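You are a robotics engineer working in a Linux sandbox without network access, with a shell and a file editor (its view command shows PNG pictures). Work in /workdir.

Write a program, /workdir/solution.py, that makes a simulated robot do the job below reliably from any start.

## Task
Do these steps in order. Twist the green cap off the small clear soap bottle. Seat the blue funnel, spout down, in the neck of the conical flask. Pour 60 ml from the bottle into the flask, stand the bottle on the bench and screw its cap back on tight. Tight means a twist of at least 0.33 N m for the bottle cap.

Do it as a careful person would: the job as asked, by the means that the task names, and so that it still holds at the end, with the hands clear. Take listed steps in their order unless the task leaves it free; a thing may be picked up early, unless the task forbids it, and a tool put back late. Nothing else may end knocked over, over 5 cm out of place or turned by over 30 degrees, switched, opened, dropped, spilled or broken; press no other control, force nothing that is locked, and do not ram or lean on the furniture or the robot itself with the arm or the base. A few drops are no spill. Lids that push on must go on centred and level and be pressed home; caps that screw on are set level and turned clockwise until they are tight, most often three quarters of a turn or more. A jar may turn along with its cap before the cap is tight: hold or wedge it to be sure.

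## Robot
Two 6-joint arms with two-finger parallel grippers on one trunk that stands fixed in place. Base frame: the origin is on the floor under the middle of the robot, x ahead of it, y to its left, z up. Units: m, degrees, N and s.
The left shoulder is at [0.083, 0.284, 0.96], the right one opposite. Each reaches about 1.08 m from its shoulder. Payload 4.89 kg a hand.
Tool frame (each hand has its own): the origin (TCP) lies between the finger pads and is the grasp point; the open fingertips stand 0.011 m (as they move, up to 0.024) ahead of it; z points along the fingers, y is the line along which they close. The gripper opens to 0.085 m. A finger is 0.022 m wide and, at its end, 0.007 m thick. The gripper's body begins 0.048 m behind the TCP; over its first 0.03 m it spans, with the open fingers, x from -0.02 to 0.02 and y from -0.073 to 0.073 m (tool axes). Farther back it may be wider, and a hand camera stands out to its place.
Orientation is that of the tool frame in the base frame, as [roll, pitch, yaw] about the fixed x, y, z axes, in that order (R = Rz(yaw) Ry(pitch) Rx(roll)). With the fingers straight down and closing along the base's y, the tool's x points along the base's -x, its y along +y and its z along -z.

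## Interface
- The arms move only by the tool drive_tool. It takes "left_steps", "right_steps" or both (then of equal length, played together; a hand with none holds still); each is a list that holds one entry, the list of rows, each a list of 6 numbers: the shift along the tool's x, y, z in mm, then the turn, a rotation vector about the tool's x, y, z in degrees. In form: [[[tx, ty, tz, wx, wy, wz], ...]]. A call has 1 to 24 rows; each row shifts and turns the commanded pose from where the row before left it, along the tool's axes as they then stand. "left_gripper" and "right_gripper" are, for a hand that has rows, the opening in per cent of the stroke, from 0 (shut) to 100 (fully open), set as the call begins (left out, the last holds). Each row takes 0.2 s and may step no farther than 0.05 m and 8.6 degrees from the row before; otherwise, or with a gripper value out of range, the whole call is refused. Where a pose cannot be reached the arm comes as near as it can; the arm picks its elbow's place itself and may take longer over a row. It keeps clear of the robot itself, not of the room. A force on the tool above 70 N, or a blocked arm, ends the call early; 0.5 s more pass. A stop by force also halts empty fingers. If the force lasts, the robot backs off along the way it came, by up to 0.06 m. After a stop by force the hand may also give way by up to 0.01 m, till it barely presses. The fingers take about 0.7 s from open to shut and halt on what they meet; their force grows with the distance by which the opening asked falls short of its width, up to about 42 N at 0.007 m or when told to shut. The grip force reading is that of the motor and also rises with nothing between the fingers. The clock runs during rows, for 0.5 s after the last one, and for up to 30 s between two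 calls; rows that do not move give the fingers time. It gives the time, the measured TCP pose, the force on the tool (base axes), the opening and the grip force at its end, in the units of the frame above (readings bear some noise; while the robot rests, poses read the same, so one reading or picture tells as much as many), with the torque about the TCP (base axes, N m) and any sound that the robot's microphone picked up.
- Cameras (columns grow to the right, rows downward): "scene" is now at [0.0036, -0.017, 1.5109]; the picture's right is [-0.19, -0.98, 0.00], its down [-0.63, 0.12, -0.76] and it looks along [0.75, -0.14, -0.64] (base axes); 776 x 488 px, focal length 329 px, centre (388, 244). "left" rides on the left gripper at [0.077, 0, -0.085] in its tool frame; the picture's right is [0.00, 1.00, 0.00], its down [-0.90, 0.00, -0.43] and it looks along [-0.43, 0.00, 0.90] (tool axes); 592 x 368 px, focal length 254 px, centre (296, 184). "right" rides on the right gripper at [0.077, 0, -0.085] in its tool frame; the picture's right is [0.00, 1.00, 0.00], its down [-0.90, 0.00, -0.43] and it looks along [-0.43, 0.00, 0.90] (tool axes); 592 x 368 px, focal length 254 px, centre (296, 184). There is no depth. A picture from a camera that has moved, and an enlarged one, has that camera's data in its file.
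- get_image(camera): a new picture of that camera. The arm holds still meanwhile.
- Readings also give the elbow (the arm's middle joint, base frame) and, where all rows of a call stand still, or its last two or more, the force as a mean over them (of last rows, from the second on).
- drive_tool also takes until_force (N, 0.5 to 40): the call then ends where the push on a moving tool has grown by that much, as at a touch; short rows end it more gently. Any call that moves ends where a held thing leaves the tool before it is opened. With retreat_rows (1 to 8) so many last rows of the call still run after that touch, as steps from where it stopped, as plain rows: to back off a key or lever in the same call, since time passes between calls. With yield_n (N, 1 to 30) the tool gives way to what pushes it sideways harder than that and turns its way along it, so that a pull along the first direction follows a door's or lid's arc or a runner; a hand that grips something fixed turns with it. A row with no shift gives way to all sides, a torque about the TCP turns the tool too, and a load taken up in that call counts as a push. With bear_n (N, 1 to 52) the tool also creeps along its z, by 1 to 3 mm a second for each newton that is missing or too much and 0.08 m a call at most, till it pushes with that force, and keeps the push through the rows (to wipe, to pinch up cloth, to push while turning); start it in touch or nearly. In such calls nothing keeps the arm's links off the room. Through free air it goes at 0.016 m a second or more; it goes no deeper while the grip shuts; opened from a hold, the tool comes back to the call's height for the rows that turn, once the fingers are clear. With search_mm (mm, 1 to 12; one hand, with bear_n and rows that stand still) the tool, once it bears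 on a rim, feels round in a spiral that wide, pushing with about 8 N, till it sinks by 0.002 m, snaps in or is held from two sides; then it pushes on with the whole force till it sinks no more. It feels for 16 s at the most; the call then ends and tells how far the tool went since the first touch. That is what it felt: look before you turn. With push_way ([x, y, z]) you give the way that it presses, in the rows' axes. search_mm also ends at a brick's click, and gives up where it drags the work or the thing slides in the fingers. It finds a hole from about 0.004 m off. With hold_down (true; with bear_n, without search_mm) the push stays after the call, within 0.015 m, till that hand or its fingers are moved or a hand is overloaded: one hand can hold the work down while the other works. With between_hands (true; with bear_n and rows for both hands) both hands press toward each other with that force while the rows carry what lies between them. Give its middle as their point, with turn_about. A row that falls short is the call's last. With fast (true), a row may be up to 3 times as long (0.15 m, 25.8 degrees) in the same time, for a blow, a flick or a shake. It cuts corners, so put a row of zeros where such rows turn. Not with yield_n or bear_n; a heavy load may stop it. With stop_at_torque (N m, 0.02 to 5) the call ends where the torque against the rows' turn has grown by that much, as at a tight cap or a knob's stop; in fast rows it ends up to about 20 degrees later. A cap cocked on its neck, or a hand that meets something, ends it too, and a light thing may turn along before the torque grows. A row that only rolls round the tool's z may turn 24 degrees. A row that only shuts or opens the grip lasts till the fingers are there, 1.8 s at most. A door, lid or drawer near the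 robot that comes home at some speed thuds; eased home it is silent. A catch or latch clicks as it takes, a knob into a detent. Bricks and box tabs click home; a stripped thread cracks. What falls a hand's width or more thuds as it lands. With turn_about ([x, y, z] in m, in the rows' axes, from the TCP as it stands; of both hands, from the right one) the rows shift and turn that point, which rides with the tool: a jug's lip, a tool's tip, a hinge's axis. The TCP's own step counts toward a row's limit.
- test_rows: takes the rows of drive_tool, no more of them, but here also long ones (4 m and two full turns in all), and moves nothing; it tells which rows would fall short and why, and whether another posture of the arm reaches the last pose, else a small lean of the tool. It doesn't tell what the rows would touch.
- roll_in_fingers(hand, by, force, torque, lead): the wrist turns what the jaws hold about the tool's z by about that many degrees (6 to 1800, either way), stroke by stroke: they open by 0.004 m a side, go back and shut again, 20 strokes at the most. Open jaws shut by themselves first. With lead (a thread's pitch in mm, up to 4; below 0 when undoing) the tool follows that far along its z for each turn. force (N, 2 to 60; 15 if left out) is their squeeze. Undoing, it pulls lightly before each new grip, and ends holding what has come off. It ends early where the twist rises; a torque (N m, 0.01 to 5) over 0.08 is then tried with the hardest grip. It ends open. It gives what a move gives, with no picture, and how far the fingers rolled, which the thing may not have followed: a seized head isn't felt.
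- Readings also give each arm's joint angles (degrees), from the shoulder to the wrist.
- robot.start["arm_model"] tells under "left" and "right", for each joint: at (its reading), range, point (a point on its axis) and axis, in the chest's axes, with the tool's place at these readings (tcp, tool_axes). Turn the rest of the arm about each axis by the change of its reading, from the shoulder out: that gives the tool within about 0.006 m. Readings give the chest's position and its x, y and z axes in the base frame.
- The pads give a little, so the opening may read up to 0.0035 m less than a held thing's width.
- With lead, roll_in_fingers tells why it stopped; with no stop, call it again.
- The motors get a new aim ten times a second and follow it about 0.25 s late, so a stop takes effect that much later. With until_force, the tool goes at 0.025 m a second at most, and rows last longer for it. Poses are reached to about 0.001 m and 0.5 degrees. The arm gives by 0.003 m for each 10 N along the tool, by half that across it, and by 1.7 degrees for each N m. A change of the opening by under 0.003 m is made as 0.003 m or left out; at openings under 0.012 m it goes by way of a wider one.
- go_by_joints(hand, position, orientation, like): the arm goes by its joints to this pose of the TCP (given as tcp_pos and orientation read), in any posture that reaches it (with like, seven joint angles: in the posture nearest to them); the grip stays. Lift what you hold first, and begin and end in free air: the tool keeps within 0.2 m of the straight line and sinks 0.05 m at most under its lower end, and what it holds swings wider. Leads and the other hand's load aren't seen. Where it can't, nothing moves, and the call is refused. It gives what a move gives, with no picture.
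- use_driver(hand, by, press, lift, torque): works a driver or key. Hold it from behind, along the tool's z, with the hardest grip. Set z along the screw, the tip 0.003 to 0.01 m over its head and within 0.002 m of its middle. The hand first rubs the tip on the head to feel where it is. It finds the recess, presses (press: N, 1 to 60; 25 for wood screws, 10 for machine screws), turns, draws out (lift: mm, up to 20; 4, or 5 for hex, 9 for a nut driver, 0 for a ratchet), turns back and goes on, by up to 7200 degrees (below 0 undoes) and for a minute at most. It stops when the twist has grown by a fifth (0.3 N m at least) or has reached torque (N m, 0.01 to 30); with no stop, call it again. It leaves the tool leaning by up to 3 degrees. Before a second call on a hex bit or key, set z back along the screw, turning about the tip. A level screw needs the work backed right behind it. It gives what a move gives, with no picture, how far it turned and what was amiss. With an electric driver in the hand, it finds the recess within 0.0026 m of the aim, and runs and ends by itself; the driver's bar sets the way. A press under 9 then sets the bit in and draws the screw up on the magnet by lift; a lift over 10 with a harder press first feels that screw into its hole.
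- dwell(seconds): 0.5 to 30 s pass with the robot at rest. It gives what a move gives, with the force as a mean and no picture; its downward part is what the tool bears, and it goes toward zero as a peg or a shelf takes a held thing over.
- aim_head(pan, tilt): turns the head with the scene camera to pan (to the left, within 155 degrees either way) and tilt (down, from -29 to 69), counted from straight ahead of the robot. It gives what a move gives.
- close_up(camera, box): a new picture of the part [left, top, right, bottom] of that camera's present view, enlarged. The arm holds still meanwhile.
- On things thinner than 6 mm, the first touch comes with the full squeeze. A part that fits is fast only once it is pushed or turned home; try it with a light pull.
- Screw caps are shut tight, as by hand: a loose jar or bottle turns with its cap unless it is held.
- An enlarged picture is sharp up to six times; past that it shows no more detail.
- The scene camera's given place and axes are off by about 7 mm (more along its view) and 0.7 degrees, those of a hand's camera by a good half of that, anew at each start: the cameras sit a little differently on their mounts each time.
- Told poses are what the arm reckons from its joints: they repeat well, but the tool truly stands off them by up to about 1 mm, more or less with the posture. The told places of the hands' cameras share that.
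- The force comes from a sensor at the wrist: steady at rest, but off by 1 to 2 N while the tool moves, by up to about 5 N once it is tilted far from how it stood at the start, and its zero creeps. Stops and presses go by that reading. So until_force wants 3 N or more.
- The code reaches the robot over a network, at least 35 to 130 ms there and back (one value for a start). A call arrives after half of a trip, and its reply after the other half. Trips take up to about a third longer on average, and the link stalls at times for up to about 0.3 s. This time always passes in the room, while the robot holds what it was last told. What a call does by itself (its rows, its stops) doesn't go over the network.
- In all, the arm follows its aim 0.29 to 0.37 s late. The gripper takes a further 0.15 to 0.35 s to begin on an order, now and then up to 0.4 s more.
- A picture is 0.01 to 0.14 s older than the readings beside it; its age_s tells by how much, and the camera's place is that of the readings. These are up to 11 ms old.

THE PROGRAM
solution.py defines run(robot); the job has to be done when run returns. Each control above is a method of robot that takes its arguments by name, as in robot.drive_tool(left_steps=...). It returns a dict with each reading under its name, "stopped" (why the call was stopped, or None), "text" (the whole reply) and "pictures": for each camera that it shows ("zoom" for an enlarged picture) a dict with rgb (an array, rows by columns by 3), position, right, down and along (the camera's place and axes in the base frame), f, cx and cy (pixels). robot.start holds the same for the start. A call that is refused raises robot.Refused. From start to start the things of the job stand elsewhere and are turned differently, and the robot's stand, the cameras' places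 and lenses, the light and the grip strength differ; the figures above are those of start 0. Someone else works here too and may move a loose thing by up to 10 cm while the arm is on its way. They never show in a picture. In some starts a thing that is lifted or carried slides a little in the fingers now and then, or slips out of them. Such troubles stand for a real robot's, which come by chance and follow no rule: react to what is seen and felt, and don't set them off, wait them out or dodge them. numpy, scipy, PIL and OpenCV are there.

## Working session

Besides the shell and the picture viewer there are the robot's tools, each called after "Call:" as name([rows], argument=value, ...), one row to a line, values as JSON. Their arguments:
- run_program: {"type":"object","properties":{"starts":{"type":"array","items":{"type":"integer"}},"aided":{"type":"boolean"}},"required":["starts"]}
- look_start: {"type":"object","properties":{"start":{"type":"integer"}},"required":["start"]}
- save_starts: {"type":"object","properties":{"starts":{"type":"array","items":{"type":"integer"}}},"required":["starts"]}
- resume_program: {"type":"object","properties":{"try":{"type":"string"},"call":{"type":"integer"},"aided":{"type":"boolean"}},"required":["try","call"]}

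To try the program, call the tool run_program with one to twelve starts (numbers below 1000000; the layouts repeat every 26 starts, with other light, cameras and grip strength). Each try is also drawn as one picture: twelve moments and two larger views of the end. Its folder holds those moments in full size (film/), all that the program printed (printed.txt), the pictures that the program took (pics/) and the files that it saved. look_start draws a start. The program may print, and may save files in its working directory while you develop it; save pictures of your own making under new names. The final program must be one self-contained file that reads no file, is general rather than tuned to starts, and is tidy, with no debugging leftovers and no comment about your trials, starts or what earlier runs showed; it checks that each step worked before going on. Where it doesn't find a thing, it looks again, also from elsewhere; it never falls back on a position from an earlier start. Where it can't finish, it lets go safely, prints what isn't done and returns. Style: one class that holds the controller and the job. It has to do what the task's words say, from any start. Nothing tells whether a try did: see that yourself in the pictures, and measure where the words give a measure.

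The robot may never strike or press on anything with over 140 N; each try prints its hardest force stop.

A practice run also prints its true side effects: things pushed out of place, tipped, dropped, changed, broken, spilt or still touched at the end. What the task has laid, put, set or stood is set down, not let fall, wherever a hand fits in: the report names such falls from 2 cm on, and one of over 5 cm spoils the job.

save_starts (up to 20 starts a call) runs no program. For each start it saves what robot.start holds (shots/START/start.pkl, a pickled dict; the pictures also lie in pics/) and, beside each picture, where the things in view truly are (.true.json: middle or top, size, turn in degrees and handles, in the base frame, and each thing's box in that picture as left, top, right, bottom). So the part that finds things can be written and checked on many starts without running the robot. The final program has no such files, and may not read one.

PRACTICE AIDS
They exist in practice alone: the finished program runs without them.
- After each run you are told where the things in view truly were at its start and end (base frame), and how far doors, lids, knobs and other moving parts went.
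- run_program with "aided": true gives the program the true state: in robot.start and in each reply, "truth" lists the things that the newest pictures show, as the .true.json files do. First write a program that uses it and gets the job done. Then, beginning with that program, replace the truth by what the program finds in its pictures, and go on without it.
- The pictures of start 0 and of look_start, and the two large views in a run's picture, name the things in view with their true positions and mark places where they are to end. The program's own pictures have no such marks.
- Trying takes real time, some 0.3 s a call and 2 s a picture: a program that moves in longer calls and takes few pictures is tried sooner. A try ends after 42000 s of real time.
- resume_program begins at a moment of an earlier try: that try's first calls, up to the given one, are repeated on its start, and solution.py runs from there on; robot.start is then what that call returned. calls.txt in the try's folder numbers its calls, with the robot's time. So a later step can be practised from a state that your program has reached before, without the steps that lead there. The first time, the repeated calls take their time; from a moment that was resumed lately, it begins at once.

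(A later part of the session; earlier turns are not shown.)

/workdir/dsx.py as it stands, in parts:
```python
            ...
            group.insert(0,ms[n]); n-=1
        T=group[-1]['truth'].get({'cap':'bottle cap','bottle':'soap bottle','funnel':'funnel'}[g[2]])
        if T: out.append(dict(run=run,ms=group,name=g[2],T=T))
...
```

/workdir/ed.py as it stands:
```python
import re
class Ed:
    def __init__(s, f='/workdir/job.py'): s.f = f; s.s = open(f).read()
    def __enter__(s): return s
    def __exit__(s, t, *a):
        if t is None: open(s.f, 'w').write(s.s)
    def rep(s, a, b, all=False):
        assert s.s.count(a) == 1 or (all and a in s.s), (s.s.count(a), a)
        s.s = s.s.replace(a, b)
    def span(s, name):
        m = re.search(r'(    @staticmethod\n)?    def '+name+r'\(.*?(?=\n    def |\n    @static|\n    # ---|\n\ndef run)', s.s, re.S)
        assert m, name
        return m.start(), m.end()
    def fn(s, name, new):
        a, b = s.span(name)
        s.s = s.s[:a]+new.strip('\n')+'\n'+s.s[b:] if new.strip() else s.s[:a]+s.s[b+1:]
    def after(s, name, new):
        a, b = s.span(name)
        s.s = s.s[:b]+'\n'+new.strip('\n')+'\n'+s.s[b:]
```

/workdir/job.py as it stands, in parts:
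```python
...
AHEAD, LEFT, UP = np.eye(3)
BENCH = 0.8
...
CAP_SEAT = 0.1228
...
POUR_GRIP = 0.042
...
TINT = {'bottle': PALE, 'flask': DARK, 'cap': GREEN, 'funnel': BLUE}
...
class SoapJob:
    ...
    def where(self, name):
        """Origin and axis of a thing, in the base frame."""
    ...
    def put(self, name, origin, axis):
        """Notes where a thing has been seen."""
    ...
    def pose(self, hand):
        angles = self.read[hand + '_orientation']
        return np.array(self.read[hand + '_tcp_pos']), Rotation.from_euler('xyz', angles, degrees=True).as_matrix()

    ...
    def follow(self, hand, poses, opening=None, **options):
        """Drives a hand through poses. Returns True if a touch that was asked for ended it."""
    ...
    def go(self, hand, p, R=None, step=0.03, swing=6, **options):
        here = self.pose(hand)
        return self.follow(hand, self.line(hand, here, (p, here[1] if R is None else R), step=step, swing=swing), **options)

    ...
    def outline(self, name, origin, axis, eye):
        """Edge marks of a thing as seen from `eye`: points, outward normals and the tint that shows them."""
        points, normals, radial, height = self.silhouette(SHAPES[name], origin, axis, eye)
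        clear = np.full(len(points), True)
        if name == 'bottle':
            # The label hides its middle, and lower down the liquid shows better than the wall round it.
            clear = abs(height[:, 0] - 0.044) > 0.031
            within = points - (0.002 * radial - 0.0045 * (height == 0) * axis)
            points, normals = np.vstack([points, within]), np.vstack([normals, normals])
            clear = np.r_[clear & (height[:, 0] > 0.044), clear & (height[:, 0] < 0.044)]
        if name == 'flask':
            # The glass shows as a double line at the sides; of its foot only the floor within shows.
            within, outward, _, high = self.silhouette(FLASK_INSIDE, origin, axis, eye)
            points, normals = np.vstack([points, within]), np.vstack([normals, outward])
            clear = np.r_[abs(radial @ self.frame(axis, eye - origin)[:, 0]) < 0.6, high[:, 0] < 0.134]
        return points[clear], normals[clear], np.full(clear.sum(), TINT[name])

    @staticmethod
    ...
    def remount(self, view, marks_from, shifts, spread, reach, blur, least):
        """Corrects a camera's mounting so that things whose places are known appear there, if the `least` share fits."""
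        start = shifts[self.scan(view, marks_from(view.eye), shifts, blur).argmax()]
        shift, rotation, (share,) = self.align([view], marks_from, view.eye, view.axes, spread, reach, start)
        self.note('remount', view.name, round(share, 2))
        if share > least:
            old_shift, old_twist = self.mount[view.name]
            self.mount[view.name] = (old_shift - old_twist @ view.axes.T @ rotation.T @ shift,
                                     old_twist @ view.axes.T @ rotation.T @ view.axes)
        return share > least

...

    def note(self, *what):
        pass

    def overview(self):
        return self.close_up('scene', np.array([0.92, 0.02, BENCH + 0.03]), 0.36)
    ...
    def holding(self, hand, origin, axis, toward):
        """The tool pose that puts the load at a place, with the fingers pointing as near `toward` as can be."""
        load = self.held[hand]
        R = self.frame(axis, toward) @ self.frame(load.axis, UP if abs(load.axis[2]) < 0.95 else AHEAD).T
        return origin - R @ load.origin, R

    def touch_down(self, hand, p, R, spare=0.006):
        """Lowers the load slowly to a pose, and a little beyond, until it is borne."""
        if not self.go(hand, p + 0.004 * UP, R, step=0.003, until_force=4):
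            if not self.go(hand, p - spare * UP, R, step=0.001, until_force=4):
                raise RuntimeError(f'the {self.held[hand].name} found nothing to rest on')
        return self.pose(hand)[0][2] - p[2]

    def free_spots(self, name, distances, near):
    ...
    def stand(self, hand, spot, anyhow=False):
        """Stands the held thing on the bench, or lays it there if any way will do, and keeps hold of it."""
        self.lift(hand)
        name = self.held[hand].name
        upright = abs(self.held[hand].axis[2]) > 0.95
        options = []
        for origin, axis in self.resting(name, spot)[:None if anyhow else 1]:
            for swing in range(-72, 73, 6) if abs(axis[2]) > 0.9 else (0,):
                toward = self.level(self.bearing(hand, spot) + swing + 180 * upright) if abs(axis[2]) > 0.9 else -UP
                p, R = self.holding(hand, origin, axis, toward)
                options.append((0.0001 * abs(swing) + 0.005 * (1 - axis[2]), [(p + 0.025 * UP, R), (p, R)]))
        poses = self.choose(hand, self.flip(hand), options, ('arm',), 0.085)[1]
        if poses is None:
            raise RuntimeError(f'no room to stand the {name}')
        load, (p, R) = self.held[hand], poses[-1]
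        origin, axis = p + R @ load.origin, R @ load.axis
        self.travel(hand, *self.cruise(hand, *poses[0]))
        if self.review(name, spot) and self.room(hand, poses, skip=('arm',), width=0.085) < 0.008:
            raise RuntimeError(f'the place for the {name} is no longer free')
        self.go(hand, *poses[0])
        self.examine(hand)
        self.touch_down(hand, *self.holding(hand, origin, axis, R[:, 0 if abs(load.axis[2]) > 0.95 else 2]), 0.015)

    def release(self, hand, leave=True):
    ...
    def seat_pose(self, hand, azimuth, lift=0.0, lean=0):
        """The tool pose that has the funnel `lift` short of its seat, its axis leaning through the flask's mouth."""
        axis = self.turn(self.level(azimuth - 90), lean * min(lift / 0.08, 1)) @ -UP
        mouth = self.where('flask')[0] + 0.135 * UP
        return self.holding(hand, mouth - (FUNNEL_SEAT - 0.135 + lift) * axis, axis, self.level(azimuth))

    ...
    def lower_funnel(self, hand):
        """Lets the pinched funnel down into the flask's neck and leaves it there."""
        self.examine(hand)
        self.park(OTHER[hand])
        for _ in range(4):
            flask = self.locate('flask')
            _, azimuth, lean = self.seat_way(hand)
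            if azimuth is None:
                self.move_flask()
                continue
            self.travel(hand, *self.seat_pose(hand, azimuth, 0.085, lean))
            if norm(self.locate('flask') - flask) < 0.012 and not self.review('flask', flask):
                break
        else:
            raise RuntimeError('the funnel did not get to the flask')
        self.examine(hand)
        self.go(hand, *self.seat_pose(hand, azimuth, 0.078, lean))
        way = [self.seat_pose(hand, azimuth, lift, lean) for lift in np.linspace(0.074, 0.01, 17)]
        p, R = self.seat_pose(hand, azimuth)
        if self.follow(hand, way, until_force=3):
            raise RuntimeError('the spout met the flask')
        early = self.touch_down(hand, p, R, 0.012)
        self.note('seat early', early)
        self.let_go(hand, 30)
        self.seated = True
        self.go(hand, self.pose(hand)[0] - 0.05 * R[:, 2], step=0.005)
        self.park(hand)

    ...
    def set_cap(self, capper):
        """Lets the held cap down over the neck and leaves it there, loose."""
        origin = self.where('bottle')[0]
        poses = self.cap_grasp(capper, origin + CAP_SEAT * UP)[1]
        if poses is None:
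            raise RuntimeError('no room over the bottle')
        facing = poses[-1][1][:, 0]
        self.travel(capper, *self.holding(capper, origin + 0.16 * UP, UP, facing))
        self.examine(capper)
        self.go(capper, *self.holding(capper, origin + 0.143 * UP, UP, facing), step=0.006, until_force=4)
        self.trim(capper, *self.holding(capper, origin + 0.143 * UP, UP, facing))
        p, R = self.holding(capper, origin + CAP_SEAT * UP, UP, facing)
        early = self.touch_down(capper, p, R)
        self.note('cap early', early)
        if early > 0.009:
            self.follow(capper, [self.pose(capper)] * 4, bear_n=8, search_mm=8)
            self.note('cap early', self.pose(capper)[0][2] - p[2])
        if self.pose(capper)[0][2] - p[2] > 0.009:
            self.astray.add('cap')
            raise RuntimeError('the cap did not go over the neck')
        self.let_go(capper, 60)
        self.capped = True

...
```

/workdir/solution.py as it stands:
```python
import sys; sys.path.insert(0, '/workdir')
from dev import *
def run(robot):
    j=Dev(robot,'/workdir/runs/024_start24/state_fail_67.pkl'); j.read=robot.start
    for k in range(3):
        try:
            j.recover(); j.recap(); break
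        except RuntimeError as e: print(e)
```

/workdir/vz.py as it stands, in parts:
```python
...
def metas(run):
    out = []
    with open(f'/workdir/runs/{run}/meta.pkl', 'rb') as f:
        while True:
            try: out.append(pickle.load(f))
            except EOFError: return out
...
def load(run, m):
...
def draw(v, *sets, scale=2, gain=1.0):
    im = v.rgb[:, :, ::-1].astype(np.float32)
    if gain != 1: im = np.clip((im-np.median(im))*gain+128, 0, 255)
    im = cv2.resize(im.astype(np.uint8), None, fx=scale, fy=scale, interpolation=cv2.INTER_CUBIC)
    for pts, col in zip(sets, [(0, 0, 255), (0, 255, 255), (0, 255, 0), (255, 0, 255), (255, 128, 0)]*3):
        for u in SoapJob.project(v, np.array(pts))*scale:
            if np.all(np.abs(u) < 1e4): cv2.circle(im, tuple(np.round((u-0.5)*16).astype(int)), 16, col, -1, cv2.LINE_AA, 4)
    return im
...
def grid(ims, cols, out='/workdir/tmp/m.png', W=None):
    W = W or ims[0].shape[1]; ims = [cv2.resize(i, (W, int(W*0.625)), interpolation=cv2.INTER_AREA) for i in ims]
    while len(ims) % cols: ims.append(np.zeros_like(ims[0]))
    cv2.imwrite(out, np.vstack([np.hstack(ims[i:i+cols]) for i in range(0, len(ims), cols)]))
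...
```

```bash
cd /workdir; cat > t3.py <<'E'
from vz import *
run='024_start14'
ims=[]
for m in metas(run):
    if m['n'] in (35,36,37,41,42,43):
        j,v,m=load(run,m); o=np.array(m['truth']['soap bottle']['centre'])-[0,0,0.069]
        im=draw(v,j.outline('bottle',o,UP,v.eye)[0],j.outline('bottle',o-0.04*UP,UP,v.eye)[0],scale=2); cv2.putText(im,f"{m['n']} {v.name}",(5,30),0,1,(0,0,255),2); ims.append(im)
grid(ims,3,W=660)
E
python t3.py; cat evx.py dsx.py
```

```text
from vz import *
name=sys.argv[1]; slide=float(sys.argv[2]) if len(sys.argv)>2 else 0; rows=[]
first={}
for d in pickle.load(open('tmp/dsx.pkl','rb')):
    if d['name']!=name: continue
    vs=[load(d['run'],m) for m in d['ms']]; j=vs[-1][0]; views=[v for _,v,_ in vs]
    hand=j.holder_of(name); L=j.held[hand]
    key=(d['run'],round(L.width,4),hand)
    o0,a0=first.setdefault(key,(L.origin.copy(),L.axis.copy())); L.origin,L.axis=o0+slide*a0,a0
    j.views_of=lambda *a: views; got=[]; j.note=lambda *w: got.append(w)
    p,R=j.pose(hand); e0=R.T@(j.middle(name)-d['T']['centre'])*1000; t0=j.angle(j.where(name)[1],UP)-d['T']['tilt']
    ok=j.examine(hand)
    e=R.T@(j.middle(name)-d['T']['centre'])*1000; t=j.angle(j.where(name)[1],UP)-d['T']['tilt']
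    rows.append((norm(e),norm(e0),abs(t),f"{d['run']}:{d['ms'][-1]['n']} {''.join(v.name[0] for v in views)} {ok} before {e0.round(0)} {t0:.0f} after {e.round(0)} {t:.0f} tilt {d['T']['tilt']} turned {j.angle(L.axis,a0):.0f} {got[0][-1]} {got[-1][-1]}"))
rows.sort(reverse=True); A=np.array([r[:3] for r in rows])
print(len(rows),'after',np.percentile(A[:,0],[50,75,90,100]).round(1),'before',np.percentile(A[:,1],[50,75,90,100]).round(1),'tilt',np.percentile(A[:,2],[50,90,100]).round(1))
for r in rows[:int(sys.argv[3]) if len(sys.argv)>3 else 16]: print('  ',r[3])
"""Dataset of examine calls"""
from vz import *
import re
out=[]
for run in sorted(r[5:] for p in sys.argv[1:] for r in glob.glob(f'runs/{p}*')):
    ms={m['n']:m for m in metas(run)}
    for l in open(f'runs/{run}/log.txt'):
        g=re.match(r'(\d+)    # examine (\w+) ',l)
        if not g: continue
        n=int(g[1]); group=[]
        while n in ms and 'examine' in ms[n]['caller'] and ms[n]['view']['name'] not in [m['view']['name'] for m in group]:
            group.insert(0,ms[n]); n-=1
        T=group[-1]['truth'].get({'cap':'bottle cap','bottle':'soap bottle','funnel':'funnel'}[g[2]])
        if T: out.append(dict(run=run,ms=group,name=g[2],T=T))
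pickle.dump(out,open('tmp/dsx.pkl','wb')); print(len(out),{n:sum(x['name']==n for x in out) for n in SHAPES})
```

View /workdir/tmp/m.png

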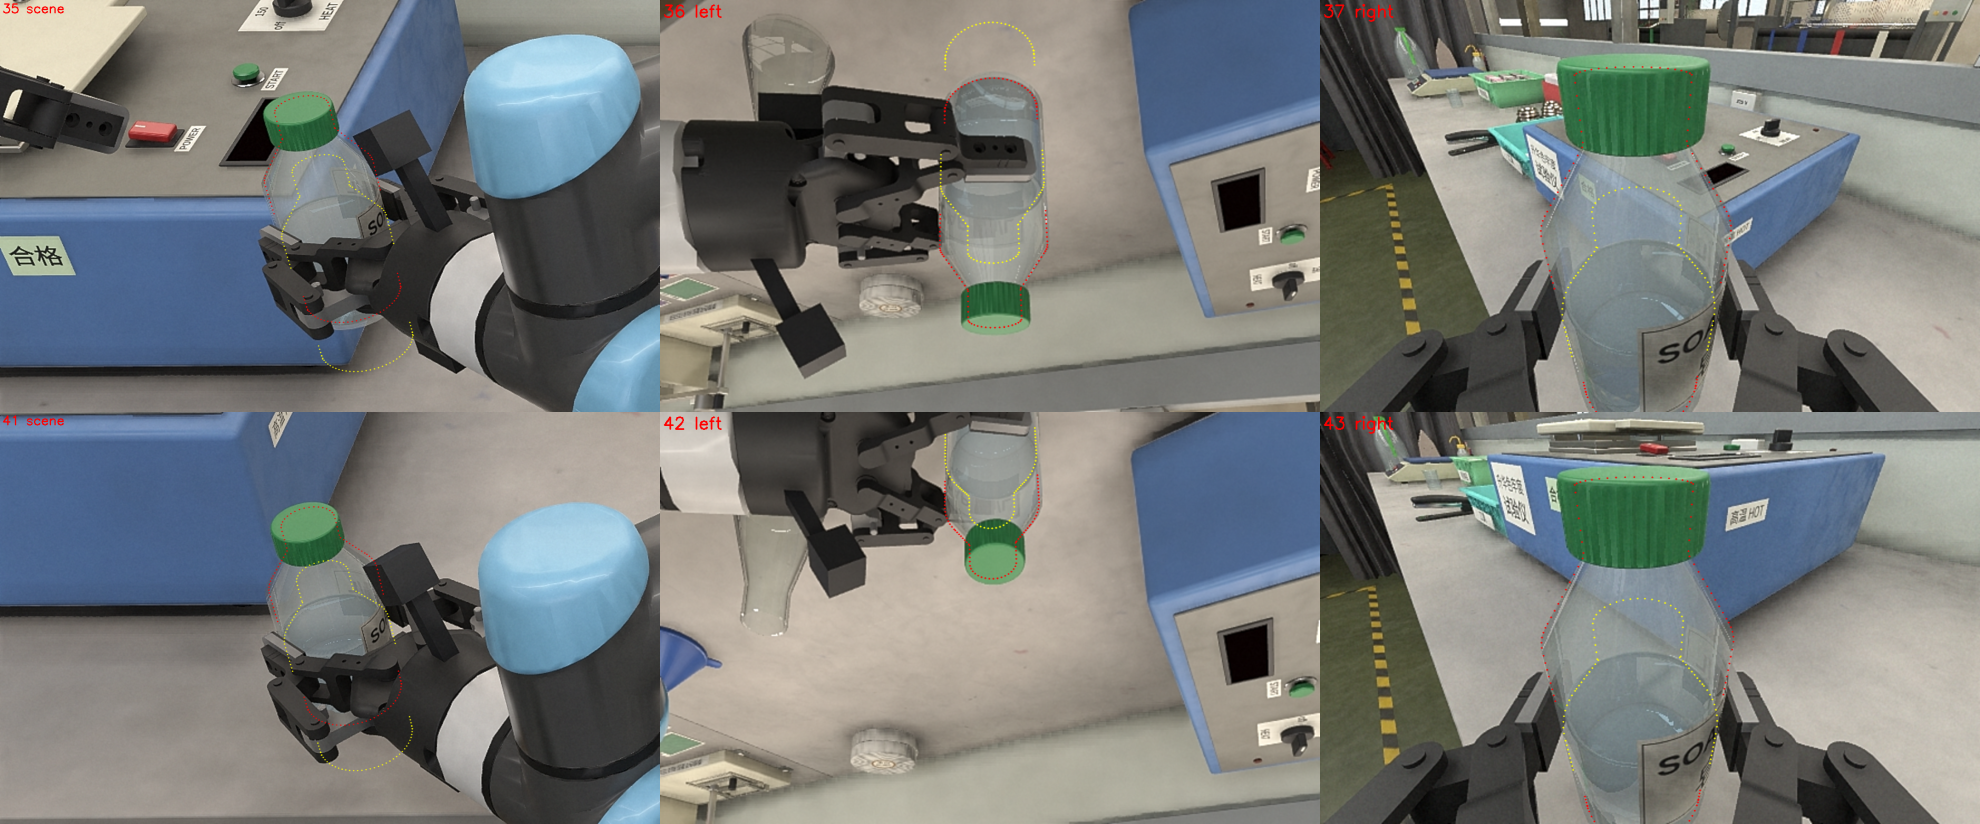

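```bash
cd /workdir; python dsx.py 019 020 024; sed -i "s/{''.join(v.name\[0\] for v in views)} {ok}/{''.join(v.name[0] for v in views)} {'C' if j.capped else '-'} {ok}/" evx.py; time timeout 570 python evx.py bottle 0 22
```

```text
423 {'bottle': 214, 'cap': 76, 'funnel': 133, 'flask': 0}
214 after [ 2.7  3.9  5.  53.7] before [ 1.3  2.1  4.2 52.9] tilt [0.7 1.7 4.9]
   020_start11:199 lr - True before [53. -0. -2.] 0 after [54.  0.  3.] 1 tilt 64 turned 1 [0.58 0.59] 0.22
   020_start11:191 lr - True before [52.  0. -2.] -0 after [46.  0.  0.] 0 tilt 61 turned 4 [0.58 0.77] 0.2
   024_start14:43 slr C True before [-0. -0.  0.] 0 after [-40.   1.   7.] 1 tilt 0 turned 1 [0.58 0.8  0.69] 0.27
   019_start1:151 ls - True before [-0. -1. -1.] -0 after [-10.  -1.   9.] 0 tilt 61 turned 3 [0.71 0.77] 0.28
   019_start1:182 ls - True before [ 0.  0. -2.] -0 after [-11.   0.   6.] -1 tilt 73 turned 2 [0.57 0.69] 0.17
   020_start5:193 slr - True before [1. 0. 1.] 0 after [-10.   1.   5.] -0 tilt 4 turned 1 [0.73 0.76 0.95] 0.36
   020_start5:38 slr C True before [ 1. -0. -1.] 0 after [-9.  1.  2.] 2 tilt 0 turned 2 [0.66 0.75 0.87] 0.28
   019_start1:167 ls - True before [ 0.  0. -2.] 0 after [-8.  1.  4.] -0 tilt 65 turned 1 [0.63 0.77] 0.27
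   019_start1:159 ls - True before [-0. -0. -1.] -0 after [-9. -0.  2.] 0 tilt 63 turned 1 [0.65 0.58] 0.22
   024_start17:187 slr - True before [-0.  0. -1.] -0 after [ 6.  1. -6.] 0 tilt 1 turned 1 [0.88 0.42 0.71] 0.24
   024_start18:50 slr C True before [ 0. -0. -2.] 0 after [ 3. -1. -6.] -1 tilt 4 turned 2 [0.33 0.88 0.79] 0.2
   019_start2:141 ls - True before [2. 0. 5.] 0 after [2. 1. 6.] 0 tilt 64 turned 2 [0.92 0.67] 0.37
   024_start23:35 slr C True before [ 0. -0. -0.] 0 after [-1. -0. -6.] 1 tilt 0 turned 1 [0.52 0.66 0.79] 0.17
   024_start9:36 slr C True before [ 1. -0.  1.] 0 after [ 4. -1.  5.] 1 tilt 0 turned 1 [0.62 0.72 0.7 ] 0.27
   024_start16:32 l C True before [ 1. -0.  1.] 0 after [-6.  0. -2.] 0 tilt 0 turned 0 [0.74] 0.2
   024_start17:238 l - True before [ 1. -0. -1.] 0 after [-1.  0.  6.] -0 tilt 60 turned 2 [0.55] 0.19
   020_start8:373 lr - True before [1. 1. 4.] 0 after [2. 1. 5.] 5 tilt 0 turned 5 [0.96 0.79] 0.47
   020_start8:249 lr - True before [ 0. -0.  4.] 0 after [ 2. -1.  5.] 2 tilt 0 turned 2 [0.96 0.82] 0.48
   024_start9:161 slr - True before [ 0. -1. -0.] -0 after [-5. -0. -0.] -1 tilt 2 turned 0 [0.33 0.88 0.86] 0.34
   020_start19:169 sl - True before [-0. -0. -2.] 0 after [ 2. -1. -5.] 1 tilt 69 turned 0 [0.92 0.91] 0.43
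   024_start9:42 slr C True before [ 0. -0.  2.] -0 after [3. 0. 4.] -1 tilt 1 turned 1 [0.67 0.68 0.67] 0.19
   024_start22:171 sl - True before [ 1.  0. -1.] 0 after [ 0. -0. -5.] 0 tilt 0 turned 0 [0.83 0.81] 0.4
real	1m52.595s
user	1m46.441s
sys	0m0.719s
```

```bash
cd /workdir; python - <<'E'
from ed import *
with Ed() as e:
    e.rep('''        return points[clear], normals[clear], np.full(clear.sum(), TINT[name])
''','''        marks = points[clear], normals[clear], np.full(clear.sum(), TINT[name])
        if name == 'bottle' and self.capped:
            bare = (marks[0] - origin) @ axis < 0.115
            cap = self.outline('cap', origin + CAP_SEAT * axis, axis, eye)
            marks = [np.concatenate([own[bare], more]) for own, more in zip(marks, cap)]
        return marks
''')
    e.rep('''        self.touch_down(hand, *self.holding(hand, origin, axis, R[:, 0 if abs(load.axis[2]) > 0.95 else 2]), 0.015)
''','''        p, R = self.holding(hand, origin, axis, R[:, 0 if abs(load.axis[2]) > 0.95 else 2])
        self.touch_down(hand, p, R, max(0.015, p[2] - BENCH - POUR_GRIP + 0.004))
        self.put(name, np.r_[self.where(name)[0][:2], origin[2]], self.where(name)[1])
''')
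    e.rep('''        if self.follow(hand, way, until_force=3):
            raise''','''        if self.follow(hand, way, until_force=3):
            self.go(hand, *self.seat_pose(hand, azimuth, 0.095, lean), step=0.01)
            raise''')
E
timeout 570 python evx.py bottle 0 14; timeout 400 python evx.py bottle 0.03 10
```

```text
214 after [ 2.1  3.5  4.6 53.7] before [ 1.3  2.1  4.2 52.9] tilt [0.6 1.6 4.9]
   020_start11:199 lr - True before [53. -0. -2.] 0 after [54.  0.  3.] 1 tilt 64 turned 1 [0.58 0.59] 0.22
   020_start11:191 lr - True before [52.  0. -2.] -0 after [46.  0.  0.] 0 tilt 61 turned 4 [0.58 0.77] 0.2
   019_start1:151 ls - True before [-0. -1. -1.] -0 after [-10.  -1.   9.] 0 tilt 61 turned 3 [0.71 0.77] 0.28
   019_start1:182 ls - True before [ 0.  0. -2.] -0 after [-11.   0.   6.] -1 tilt 73 turned 2 [0.57 0.69] 0.17
   020_start5:193 slr - True before [1. 0. 1.] 0 after [-10.   1.   5.] -0 tilt 4 turned 1 [0.73 0.76 0.95] 0.36
   019_start1:167 ls - True before [ 0.  0. -2.] 0 after [-8.  1.  4.] -0 tilt 65 turned 1 [0.63 0.77] 0.27
   020_start5:38 slr C True before [ 1. -0. -1.] 0 after [-8. -0.  3.] 1 tilt 0 turned 1 [0.61 0.49 0.95] 0.53
   019_start1:159 ls - True before [-0. -0. -1.] -0 after [-9. -0.  2.] 0 tilt 63 turned 1 [0.65 0.58] 0.22
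   024_start17:187 slr - True before [-0.  0. -1.] -0 after [ 6.  1. -6.] 0 tilt 1 turned 1 [0.88 0.42 0.71] 0.24
   019_start2:141 ls - True before [2. 0. 5.] 0 after [2. 1. 6.] 0 tilt 64 turned 2 [0.92 0.67] 0.37
   024_start17:238 l - True before [ 1. -0. -1.] 0 after [-1.  0.  6.] -0 tilt 60 turned 2 [0.55] 0.19
   020_start8:373 lr - True before [1. 1. 4.] 0 after [2. 1. 5.] 5 tilt 0 turned 5 [0.96 0.79] 0.47
   020_start8:249 lr - True before [ 0. -0.  4.] 0 after [ 2. -1.  5.] 2 tilt 0 turned 2 [0.96 0.82] 0.48
   024_start9:161 slr - True before [ 0. -1. -0.] -0 after [-5. -0. -0.] -1 tilt 2 turned 0 [0.33 0.88 0.86] 0.34
214 after [ 2.3  3.9  6.1 38.2] before [30.2 30.6 31.3 82.8] tilt [0.7 1.5 4.8]
   024_start17:247 l - True before [30. -1. -5.] -0 after [-33.   1. -19.] 0 tilt 65 turned 0 [0.48] 0.05
   020_start17:35 slr C False before [-23.  -0. -20.] -0 after [-23.  -0. -20.] -0 tilt 1 turned 0 [0.24 0.4  0.23] 0.05
   020_start11:191 lr - True before [82. -0. -6.] -0 after [  4.   0. -11.] -0 tilt 61 turned 1 [0.74 0.69] 0.23
   020_start5:193 slr - True before [30.  0. -2.] 0 after [-10.  -0.   6.] -1 tilt 4 turned 1 [0.69 0.77 0.94] 0.36
   020_start11:199 lr - True before [83. -0. -5.] 0 after [  5.   0. -10.] 2 tilt 64 turned 1 [0.74 0.86] 0.17
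   019_start1:143 ls - True before [30. -0. -5.] 0 after [-11.   1.  -1.] 1 tilt 0 turned 1 [0.64 0.35] 0.25
   024_start17:256 l - True before [30. -0. -4.] 0 after [-6.  1.  9.] 2 tilt 70 turned 2 [0.48] 0.05
   019_start1:151 ls - True before [30. -1. -4.] -0 after [-4. -1.  9.] 0 tilt 61 turned 1 [0.67 0.84] 0.25
   019_start1:182 ls - True before [30.  0. -5.] -0 after [-9.  0. -4.] 0 tilt 73 turned 1 [0.59 0.49] 0.15
   019_start1:167 ls - True before [30.  0. -5.] 0 after [-8.  1.  4.] -0 tilt 65 turned 1 [0.63 0.77] 0.23
```

```bash
cd /workdir; python - <<'E'
from ed import *
with Ed() as e:
    e.rep('''        early = self.touch_down(hand, p, R, 0.012)
        self.note('seat early', early)
''','''        self.touch_down(hand, p, R, 0.012)
        self.note('seat early', self.pose(hand)[0][2] - p[2])
''')
    e.rep('''        early = self.touch_down(capper, p, R)
        self.note('cap early', early)
        if early > 0.009:
''','''        self.touch_down(capper, p, R)
        self.note('cap early', self.pose(capper)[0][2] - p[2])
        if self.pose(capper)[0][2] - p[2] > 0.009:
''')
    e.rep('''found nothing to rest on')
        return self.pose(hand)[0][2] - p[2]
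''','''found nothing to rest on')
''')
    e.rep('''        self.put(name, np.r_[self.where(name)[0][:2], origin[2]], self.where(name)[1])
''','''        self.put(name, np.r_[self.where(name)[0][:2], origin[2]], self.where(name)[1])
        if axis[2] < 0.9:
            self.fallen[name] = (origin[2] - BENCH, axis)
''')
E
cat > build.py <<'E'
import re, sys
s = open('/workdir/job.py').read()
s = s.replace("    def note(self, *what):\n        pass\n\n", "")
s = ''.join(l for l in s.splitlines(True) if not l.strip().startswith('self.note('))
assert 'note(' not in s
compile(s, 'solution.py', 'exec')
open('/workdir/solution.py', 'w').write(s)
print(len(s.splitlines()), 'lines; longest', max(map(len, s.splitlines())))
E
python build.py; python -m pyflakes solution.py 2>&1 | head; timeout 500 python fake.py uncap,seat_funnel,pour,stand_bottle,recap "range(0,26,3)" | cut -c1-200 | tail -4
```

```text
1765 lines; longest 137
python3.13: No module named pyflakes
18 ['uncap 113s', 'seat_funnel 179s', 'pour 239s', 'stand_bottle 256s', 'recap 345s'] {'bottle': array([0.745, 0.22 ]), 'cap': array([0.745, 0.22 ])}  r:bottle r:bottle l:cap r:funnel l:funnel l:bottl
21 ['uncap 87s', 'seat_funnel 157s', 'pour 217s', 'stand_bottle 235s', 'recap 322s'] {'bottle': array([0.743, 0.141]), 'cap': array([0.743, 0.141])}  r:bottle l:cap r:funnel l:funnel l:bottle r:bottle
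24 ['uncap 111s', 'seat_funnel 175s', 'pour 237s', 'stand_bottle 255s', 'recap 335s'] {'bottle': array([0.742, 0.1  ]), 'cap': array([0.742, 0.1  ])}  l:bottle l:bottle r:cap r:funnel l:funnel l:bottl
bad 0
```

Call:
run_program(starts=[226,232,203])

```text
start 226: the program ran to its end; ended at 448 s after 280 calls; force stops 0; side effects: none; picture: runs/027_start226/film.png
truly, at the start (base frame, m): soap bottle middle [0.749, 0.154, 0.869], turned -79.0 degrees; funnel middle [0.768, -0.183, 0.862], turned -27.0 degrees; conical flask middle [0.733, 0.019, 0.867], turned -38.0 degrees; bottle cap middle [0.749, 0.154, 0.932], turned -79.0 degrees
truly, at the end (base frame, m): soap bottle middle [0.773, 0.219, 0.869], turned -37.0 degrees; funnel middle [0.739, 0.027, 0.936], turned 50.0 degrees; conical flask middle [0.733, 0.019, 0.867], turned -38.0 degrees; bottle cap middle [0.773, 0.219, 0.932], turned -45.0 degrees
truly, parts that move: heat press tester power switch turns from -7 (shut) to 7 (open) degrees: -7 at the start, -7 to -7 on the way, -7 at the end; heat press tester start button slides from 0 (shut) to 4 (open) mm: -0 at the start, -0 to -0 on the way, -0 at the end; heat press tester heat dial turns from 0 (shut) to 160 (open) degrees: 0 at the start, 0 to 0 on the way, 0 at the end; heat press tester hot plate lid turns from 0 (shut) to 100 (open) degrees: -0 at the start, -0 to -0 on the way, -0 at the end; heat press tester hot plate slides from 0 (shut) to 8 (open) mm: -0 at the start, -0 to -0 on the way, -0 at the end
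Done; the flask holds 69 ml.

start 232: the program ran to its end; ended at 419 s after 265 calls; force stops 0; side effects: none; picture: runs/027_start232/film.png
truly, at the start (base frame, m): soap bottle middle [0.88, 0.23, 0.869], turned 17.0 degrees; funnel middle [0.9, -0.166, 0.862], turned 164.0 degrees; conical flask middle [1.042, 0.129, 0.867], turned -60.0 degrees
truly, at the end (base frame, m): soap bottle middle [0.731, 0.101, 0.869], turned 11.0 degrees; funnel middle [1.035, 0.122, 0.937], turned -133.0 degrees; conical flask middle [1.042, 0.129, 0.867], turned -60.0 degrees; bottle cap middle [0.731, 0.101, 0.932], turned -65.0 degrees
truly, parts that move: heat press tester power switch turns from -7 (shut) to 7 (open) degrees: -7 at the start, -7 to -7 on the way, -7 at the end; heat press tester start button slides from 0 (shut) to 4 (open) mm: -0 at the start, -0 to -0 on the way, -0 at the end; heat press tester heat dial turns from 0 (shut) to 160 (open) degrees: 0 at the start, 0 to 0 on the way, 0 at the end; heat press tester hot plate lid turns from 0 (shut) to 100 (open) degrees: -0 at the start, -0 to -0 on the way, -0 at the end; heat press tester hot plate slides from 0 (shut) to 8 (open) mm: -0 at the start, -0 to -0 on the way, -0 at the end
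Done; the flask holds 62 ml.

start 203: the program ran to its end; ended at 496 s after 291 calls; force stops 0; side effects: none; picture: runs/027_start203/film.png
truly, at the start (base frame, m): soap bottle middle [0.743, 0.141, 0.869], turned -70.0 degrees; funnel middle [0.887, -0.101, 0.862], turned -75.0 degrees; conical flask middle [0.754, -0.14, 0.867], turned 175.0 degrees; bottle cap middle [0.743, 0.141, 0.932], turned -70.0 degrees
truly, at the end (base frame, m): soap bottle middle [0.74, 0.1, 0.869], turned -73.0 degrees; funnel middle [0.763, -0.135, 0.936], turned 25.0 degrees; conical flask middle [0.754, -0.139, 0.867], turned 175.0 degrees; bottle cap middle [0.74, 0.1, 0.932], turned 37.0 degrees
truly, parts that move: heat press tester power switch turns from -7 (shut) to 7 (open) degrees: -7 at the start, -7 to -7 on the way, -7 at the end; heat press tester start button slides from 0 (shut) to 4 (open) mm: -0 at the start, -0 to -0 on the way, -0 at the end; heat press tester heat dial turns from 0 (shut) to 160 (open) degrees: 0 at the start, 0 to 0 on the way, 0 at the end; heat press tester hot plate lid turns from 0 (shut) to 100 (open) degrees: -0 at the start, -0 to -0 on the way, -0 at the end; heat press tester hot plate slides from 0 (shut) to 8 (open) mm: -0 at the start, -0 to -0 on the way, -0 at the end
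Trying to twist the cap off: the cap slipped out of the left hand.
Done; the flask holds 60 ml.
```

```bash
cd /workdir; ls runs/027_start226 runs/027_start226/film; grep -n "" runs/027_start226/calls.txt | sed -n 1,6p | cut -c1-200;  grep -n "dwell" runs/027_start226/calls.txt | cut -c1-120; ls runs/027_start226/pics | wc -l; cat runs/027_start226/pics/150*.json
```

```text
runs/027_start226:
calls.txt
film
film.png
pics
printed.txt
solution.py

runs/027_start226/film:
00_0s.png
01_12s.png
02_34s.png
03_51s.png
04_68s.png
05_133s.png
06_159s.png
07_208s.png
08_249s.png
09_294s.png
10_368s.png
11_448s.png
1:1 1.4 s aim_head
2:2 2.8 s drive_tool
3:3 3.9 s dwell
4:4 4.0 s close_up
5:5 6.7 s drive_tool
6:6 8.1 s drive_tool
3:3 3.9 s dwell
7:7 9.2 s dwell
161:161 251.5 s dwell
163:163 253.7 s dwell
169:169 264.3 s dwell
171:171 266.6 s dwell
177:177 275.2 s dwell
179:179 277.4 s dwell
184:184 285.8 s dwell
186:186 288.0 s dwell
191:191 296.1 s dwell
193:193 298.4 s dwell
195:195 300.6 s dwell
200:200 307.7 s dwell
202:202 309.9 s dwell
207:207 317.0 s dwell
209:209 319.2 s dwell
290cat: 'runs/027_start226/pics/150*.json': No such file or directory
```

```bash
cd /workdir; sed -n 155,215p runs/027_start226/calls.txt | tr '\n' ';'; ls runs/027_start226/pics | sed -n 150,240p | tr '\n' ' '; cat runs/027_start226/pics/$(ls runs/027_start226/pics | grep json | sed -n 95p)
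```

```text
155 238.5 s close_up;156 238.6 s close_up;157 239.4 s close_up;158 244.6 s drive_tool;159 249.3 s drive_tool;160 249.4 s close_up;161 251.5 s dwell;162 251.6 s close_up;163 253.7 s dwell;164 253.8 s close_up;165 253.9 s close_up;166 254.0 s close_up;167 257.6 s drive_tool;168 262.2 s drive_tool;169 264.3 s dwell;170 264.4 s close_up;171 266.6 s dwell;172 266.7 s close_up;173 266.8 s close_up;174 267.1 s close_up;175 268.6 s drive_tool;176 273.1 s drive_tool;177 275.2 s dwell;178 275.4 s close_up;179 277.4 s dwell;180 277.5 s close_up;181 277.6 s close_up;182 279.1 s drive_tool;183 283.7 s drive_tool;184 285.8 s dwell;185 285.9 s close_up;186 288.0 s dwell;187 288.1 s close_up;188 288.2 s close_up;189 289.5 s drive_tool;190 294.1 s drive_tool;191 296.1 s dwell;192 296.2 s close_up;193 298.4 s dwell;194 298.5 s close_up;195 300.6 s dwell;196 300.7 s close_up;197 300.8 s close_up;198 302.0 s drive_tool;199 305.6 s drive_tool;200 307.7 s dwell;201 307.8 s close_up;202 309.9 s dwell;203 310.0 s close_up;204 310.1 s close_up;205 311.3 s drive_tool;206 314.9 s drive_tool;207 317.0 s dwell;208 317.1 s close_up;209 319.2 s dwell;210 319.3 s close_up;211 322.7 s drive_tool;212 327.4 s drive_tool;213 329.2 s drive_tool;214 329.3 s close_up;215 329.4 s close_up;160_zoom.png 161_zoom.json 161_zoom.png 162_zoom.json 162_zoom.png 163_zoom.json 163_zoom.png 164_zoom.json 164_zoom.png 165_zoom.json 165_zoom.png 168_zoom.json 168_zoom.png 169_zoom.json 169_zoom.png 170_zoom.json 170_zoom.png 172_zoom.json 172_zoom.png 175_zoom.json 175_zoom.png 178_zoom.json 178_zoom.png 179_zoom.json 179_zoom.png 180_zoom.json 180_zoom.png 181_zoom.json 181_zoom.png 185_zoom.json 185_zoom.png 187_zoom.json 187_zoom.png 189_zoom.json 189_zoom.png 190_zoom.json 190_zoom.png 191_zoom.json 191_zoom.png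 196_zoom.json 196_zoom.png 198_zoom.json 198_zoom.png 199_zoom.json 199_zoom.png 200_zoom.json 200_zoom.png 204_zoom.json 204_zoom.png 206_zoom.json 206_zoom.png 207_zoom.json 207_zoom.png 212_zoom.json 212_zoom.png 214_zoom.json 214_zoom.png 215_zoom.json 215_zoom.png 220_zoom.json 220_zoom.png 222_zoom.json 222_zoom.png 224_zoom.json 224_zoom.png 225_zoom.json 225_zoom.png 229_zoom.json 229_zoom.png 232_zoom.json 232_zoom.png 233_zoom.json 233_zoom.png 237_zoom.json 237_zoom.png 239_zoom.json 239_zoom.png 244_zoom.json 244_zoom.png 245_zoom.json 245_zoom.png 246_zoom.json 246_zoom.png 248_zoom.json 248_zoom.png 249_zoom.json 249_zoom.png 251_zoom.json 251_zoom.png 252_zoom.json 252_zoom.png {"position": [0.7895, -0.2164, 0.8993], "right": [-0.9732, -0.2299, -0.0002], "down": [-0.077, 0.3249, 0.9426], "along": [-0.2165, 0.9174, -0.334], "f": 1048.1, "cx": 296.0, "cy": 186.1, "age_s": 0.031}
```

```bash
cd /workdir; cat > t3.py <<'E'
from vz import *
import json
ims=[]
for n in (175,178,179,180,181,185,187,189,190,191,196,198,199,200,204,206,207,212,214,215,220,222,224,225,229,232,233,237,239):
    f=f'runs/027_start226/pics/{n}_zoom'; d=json.load(open(f+'.json'))
    im=cv2.imread(f+'.png'); cv2.putText(im,str(n),(5,30),0,1,(0,0,255),2); ims.append(im)
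grid(ims,5,W=400)
E
python t3.py
```

```text
(no output)
```

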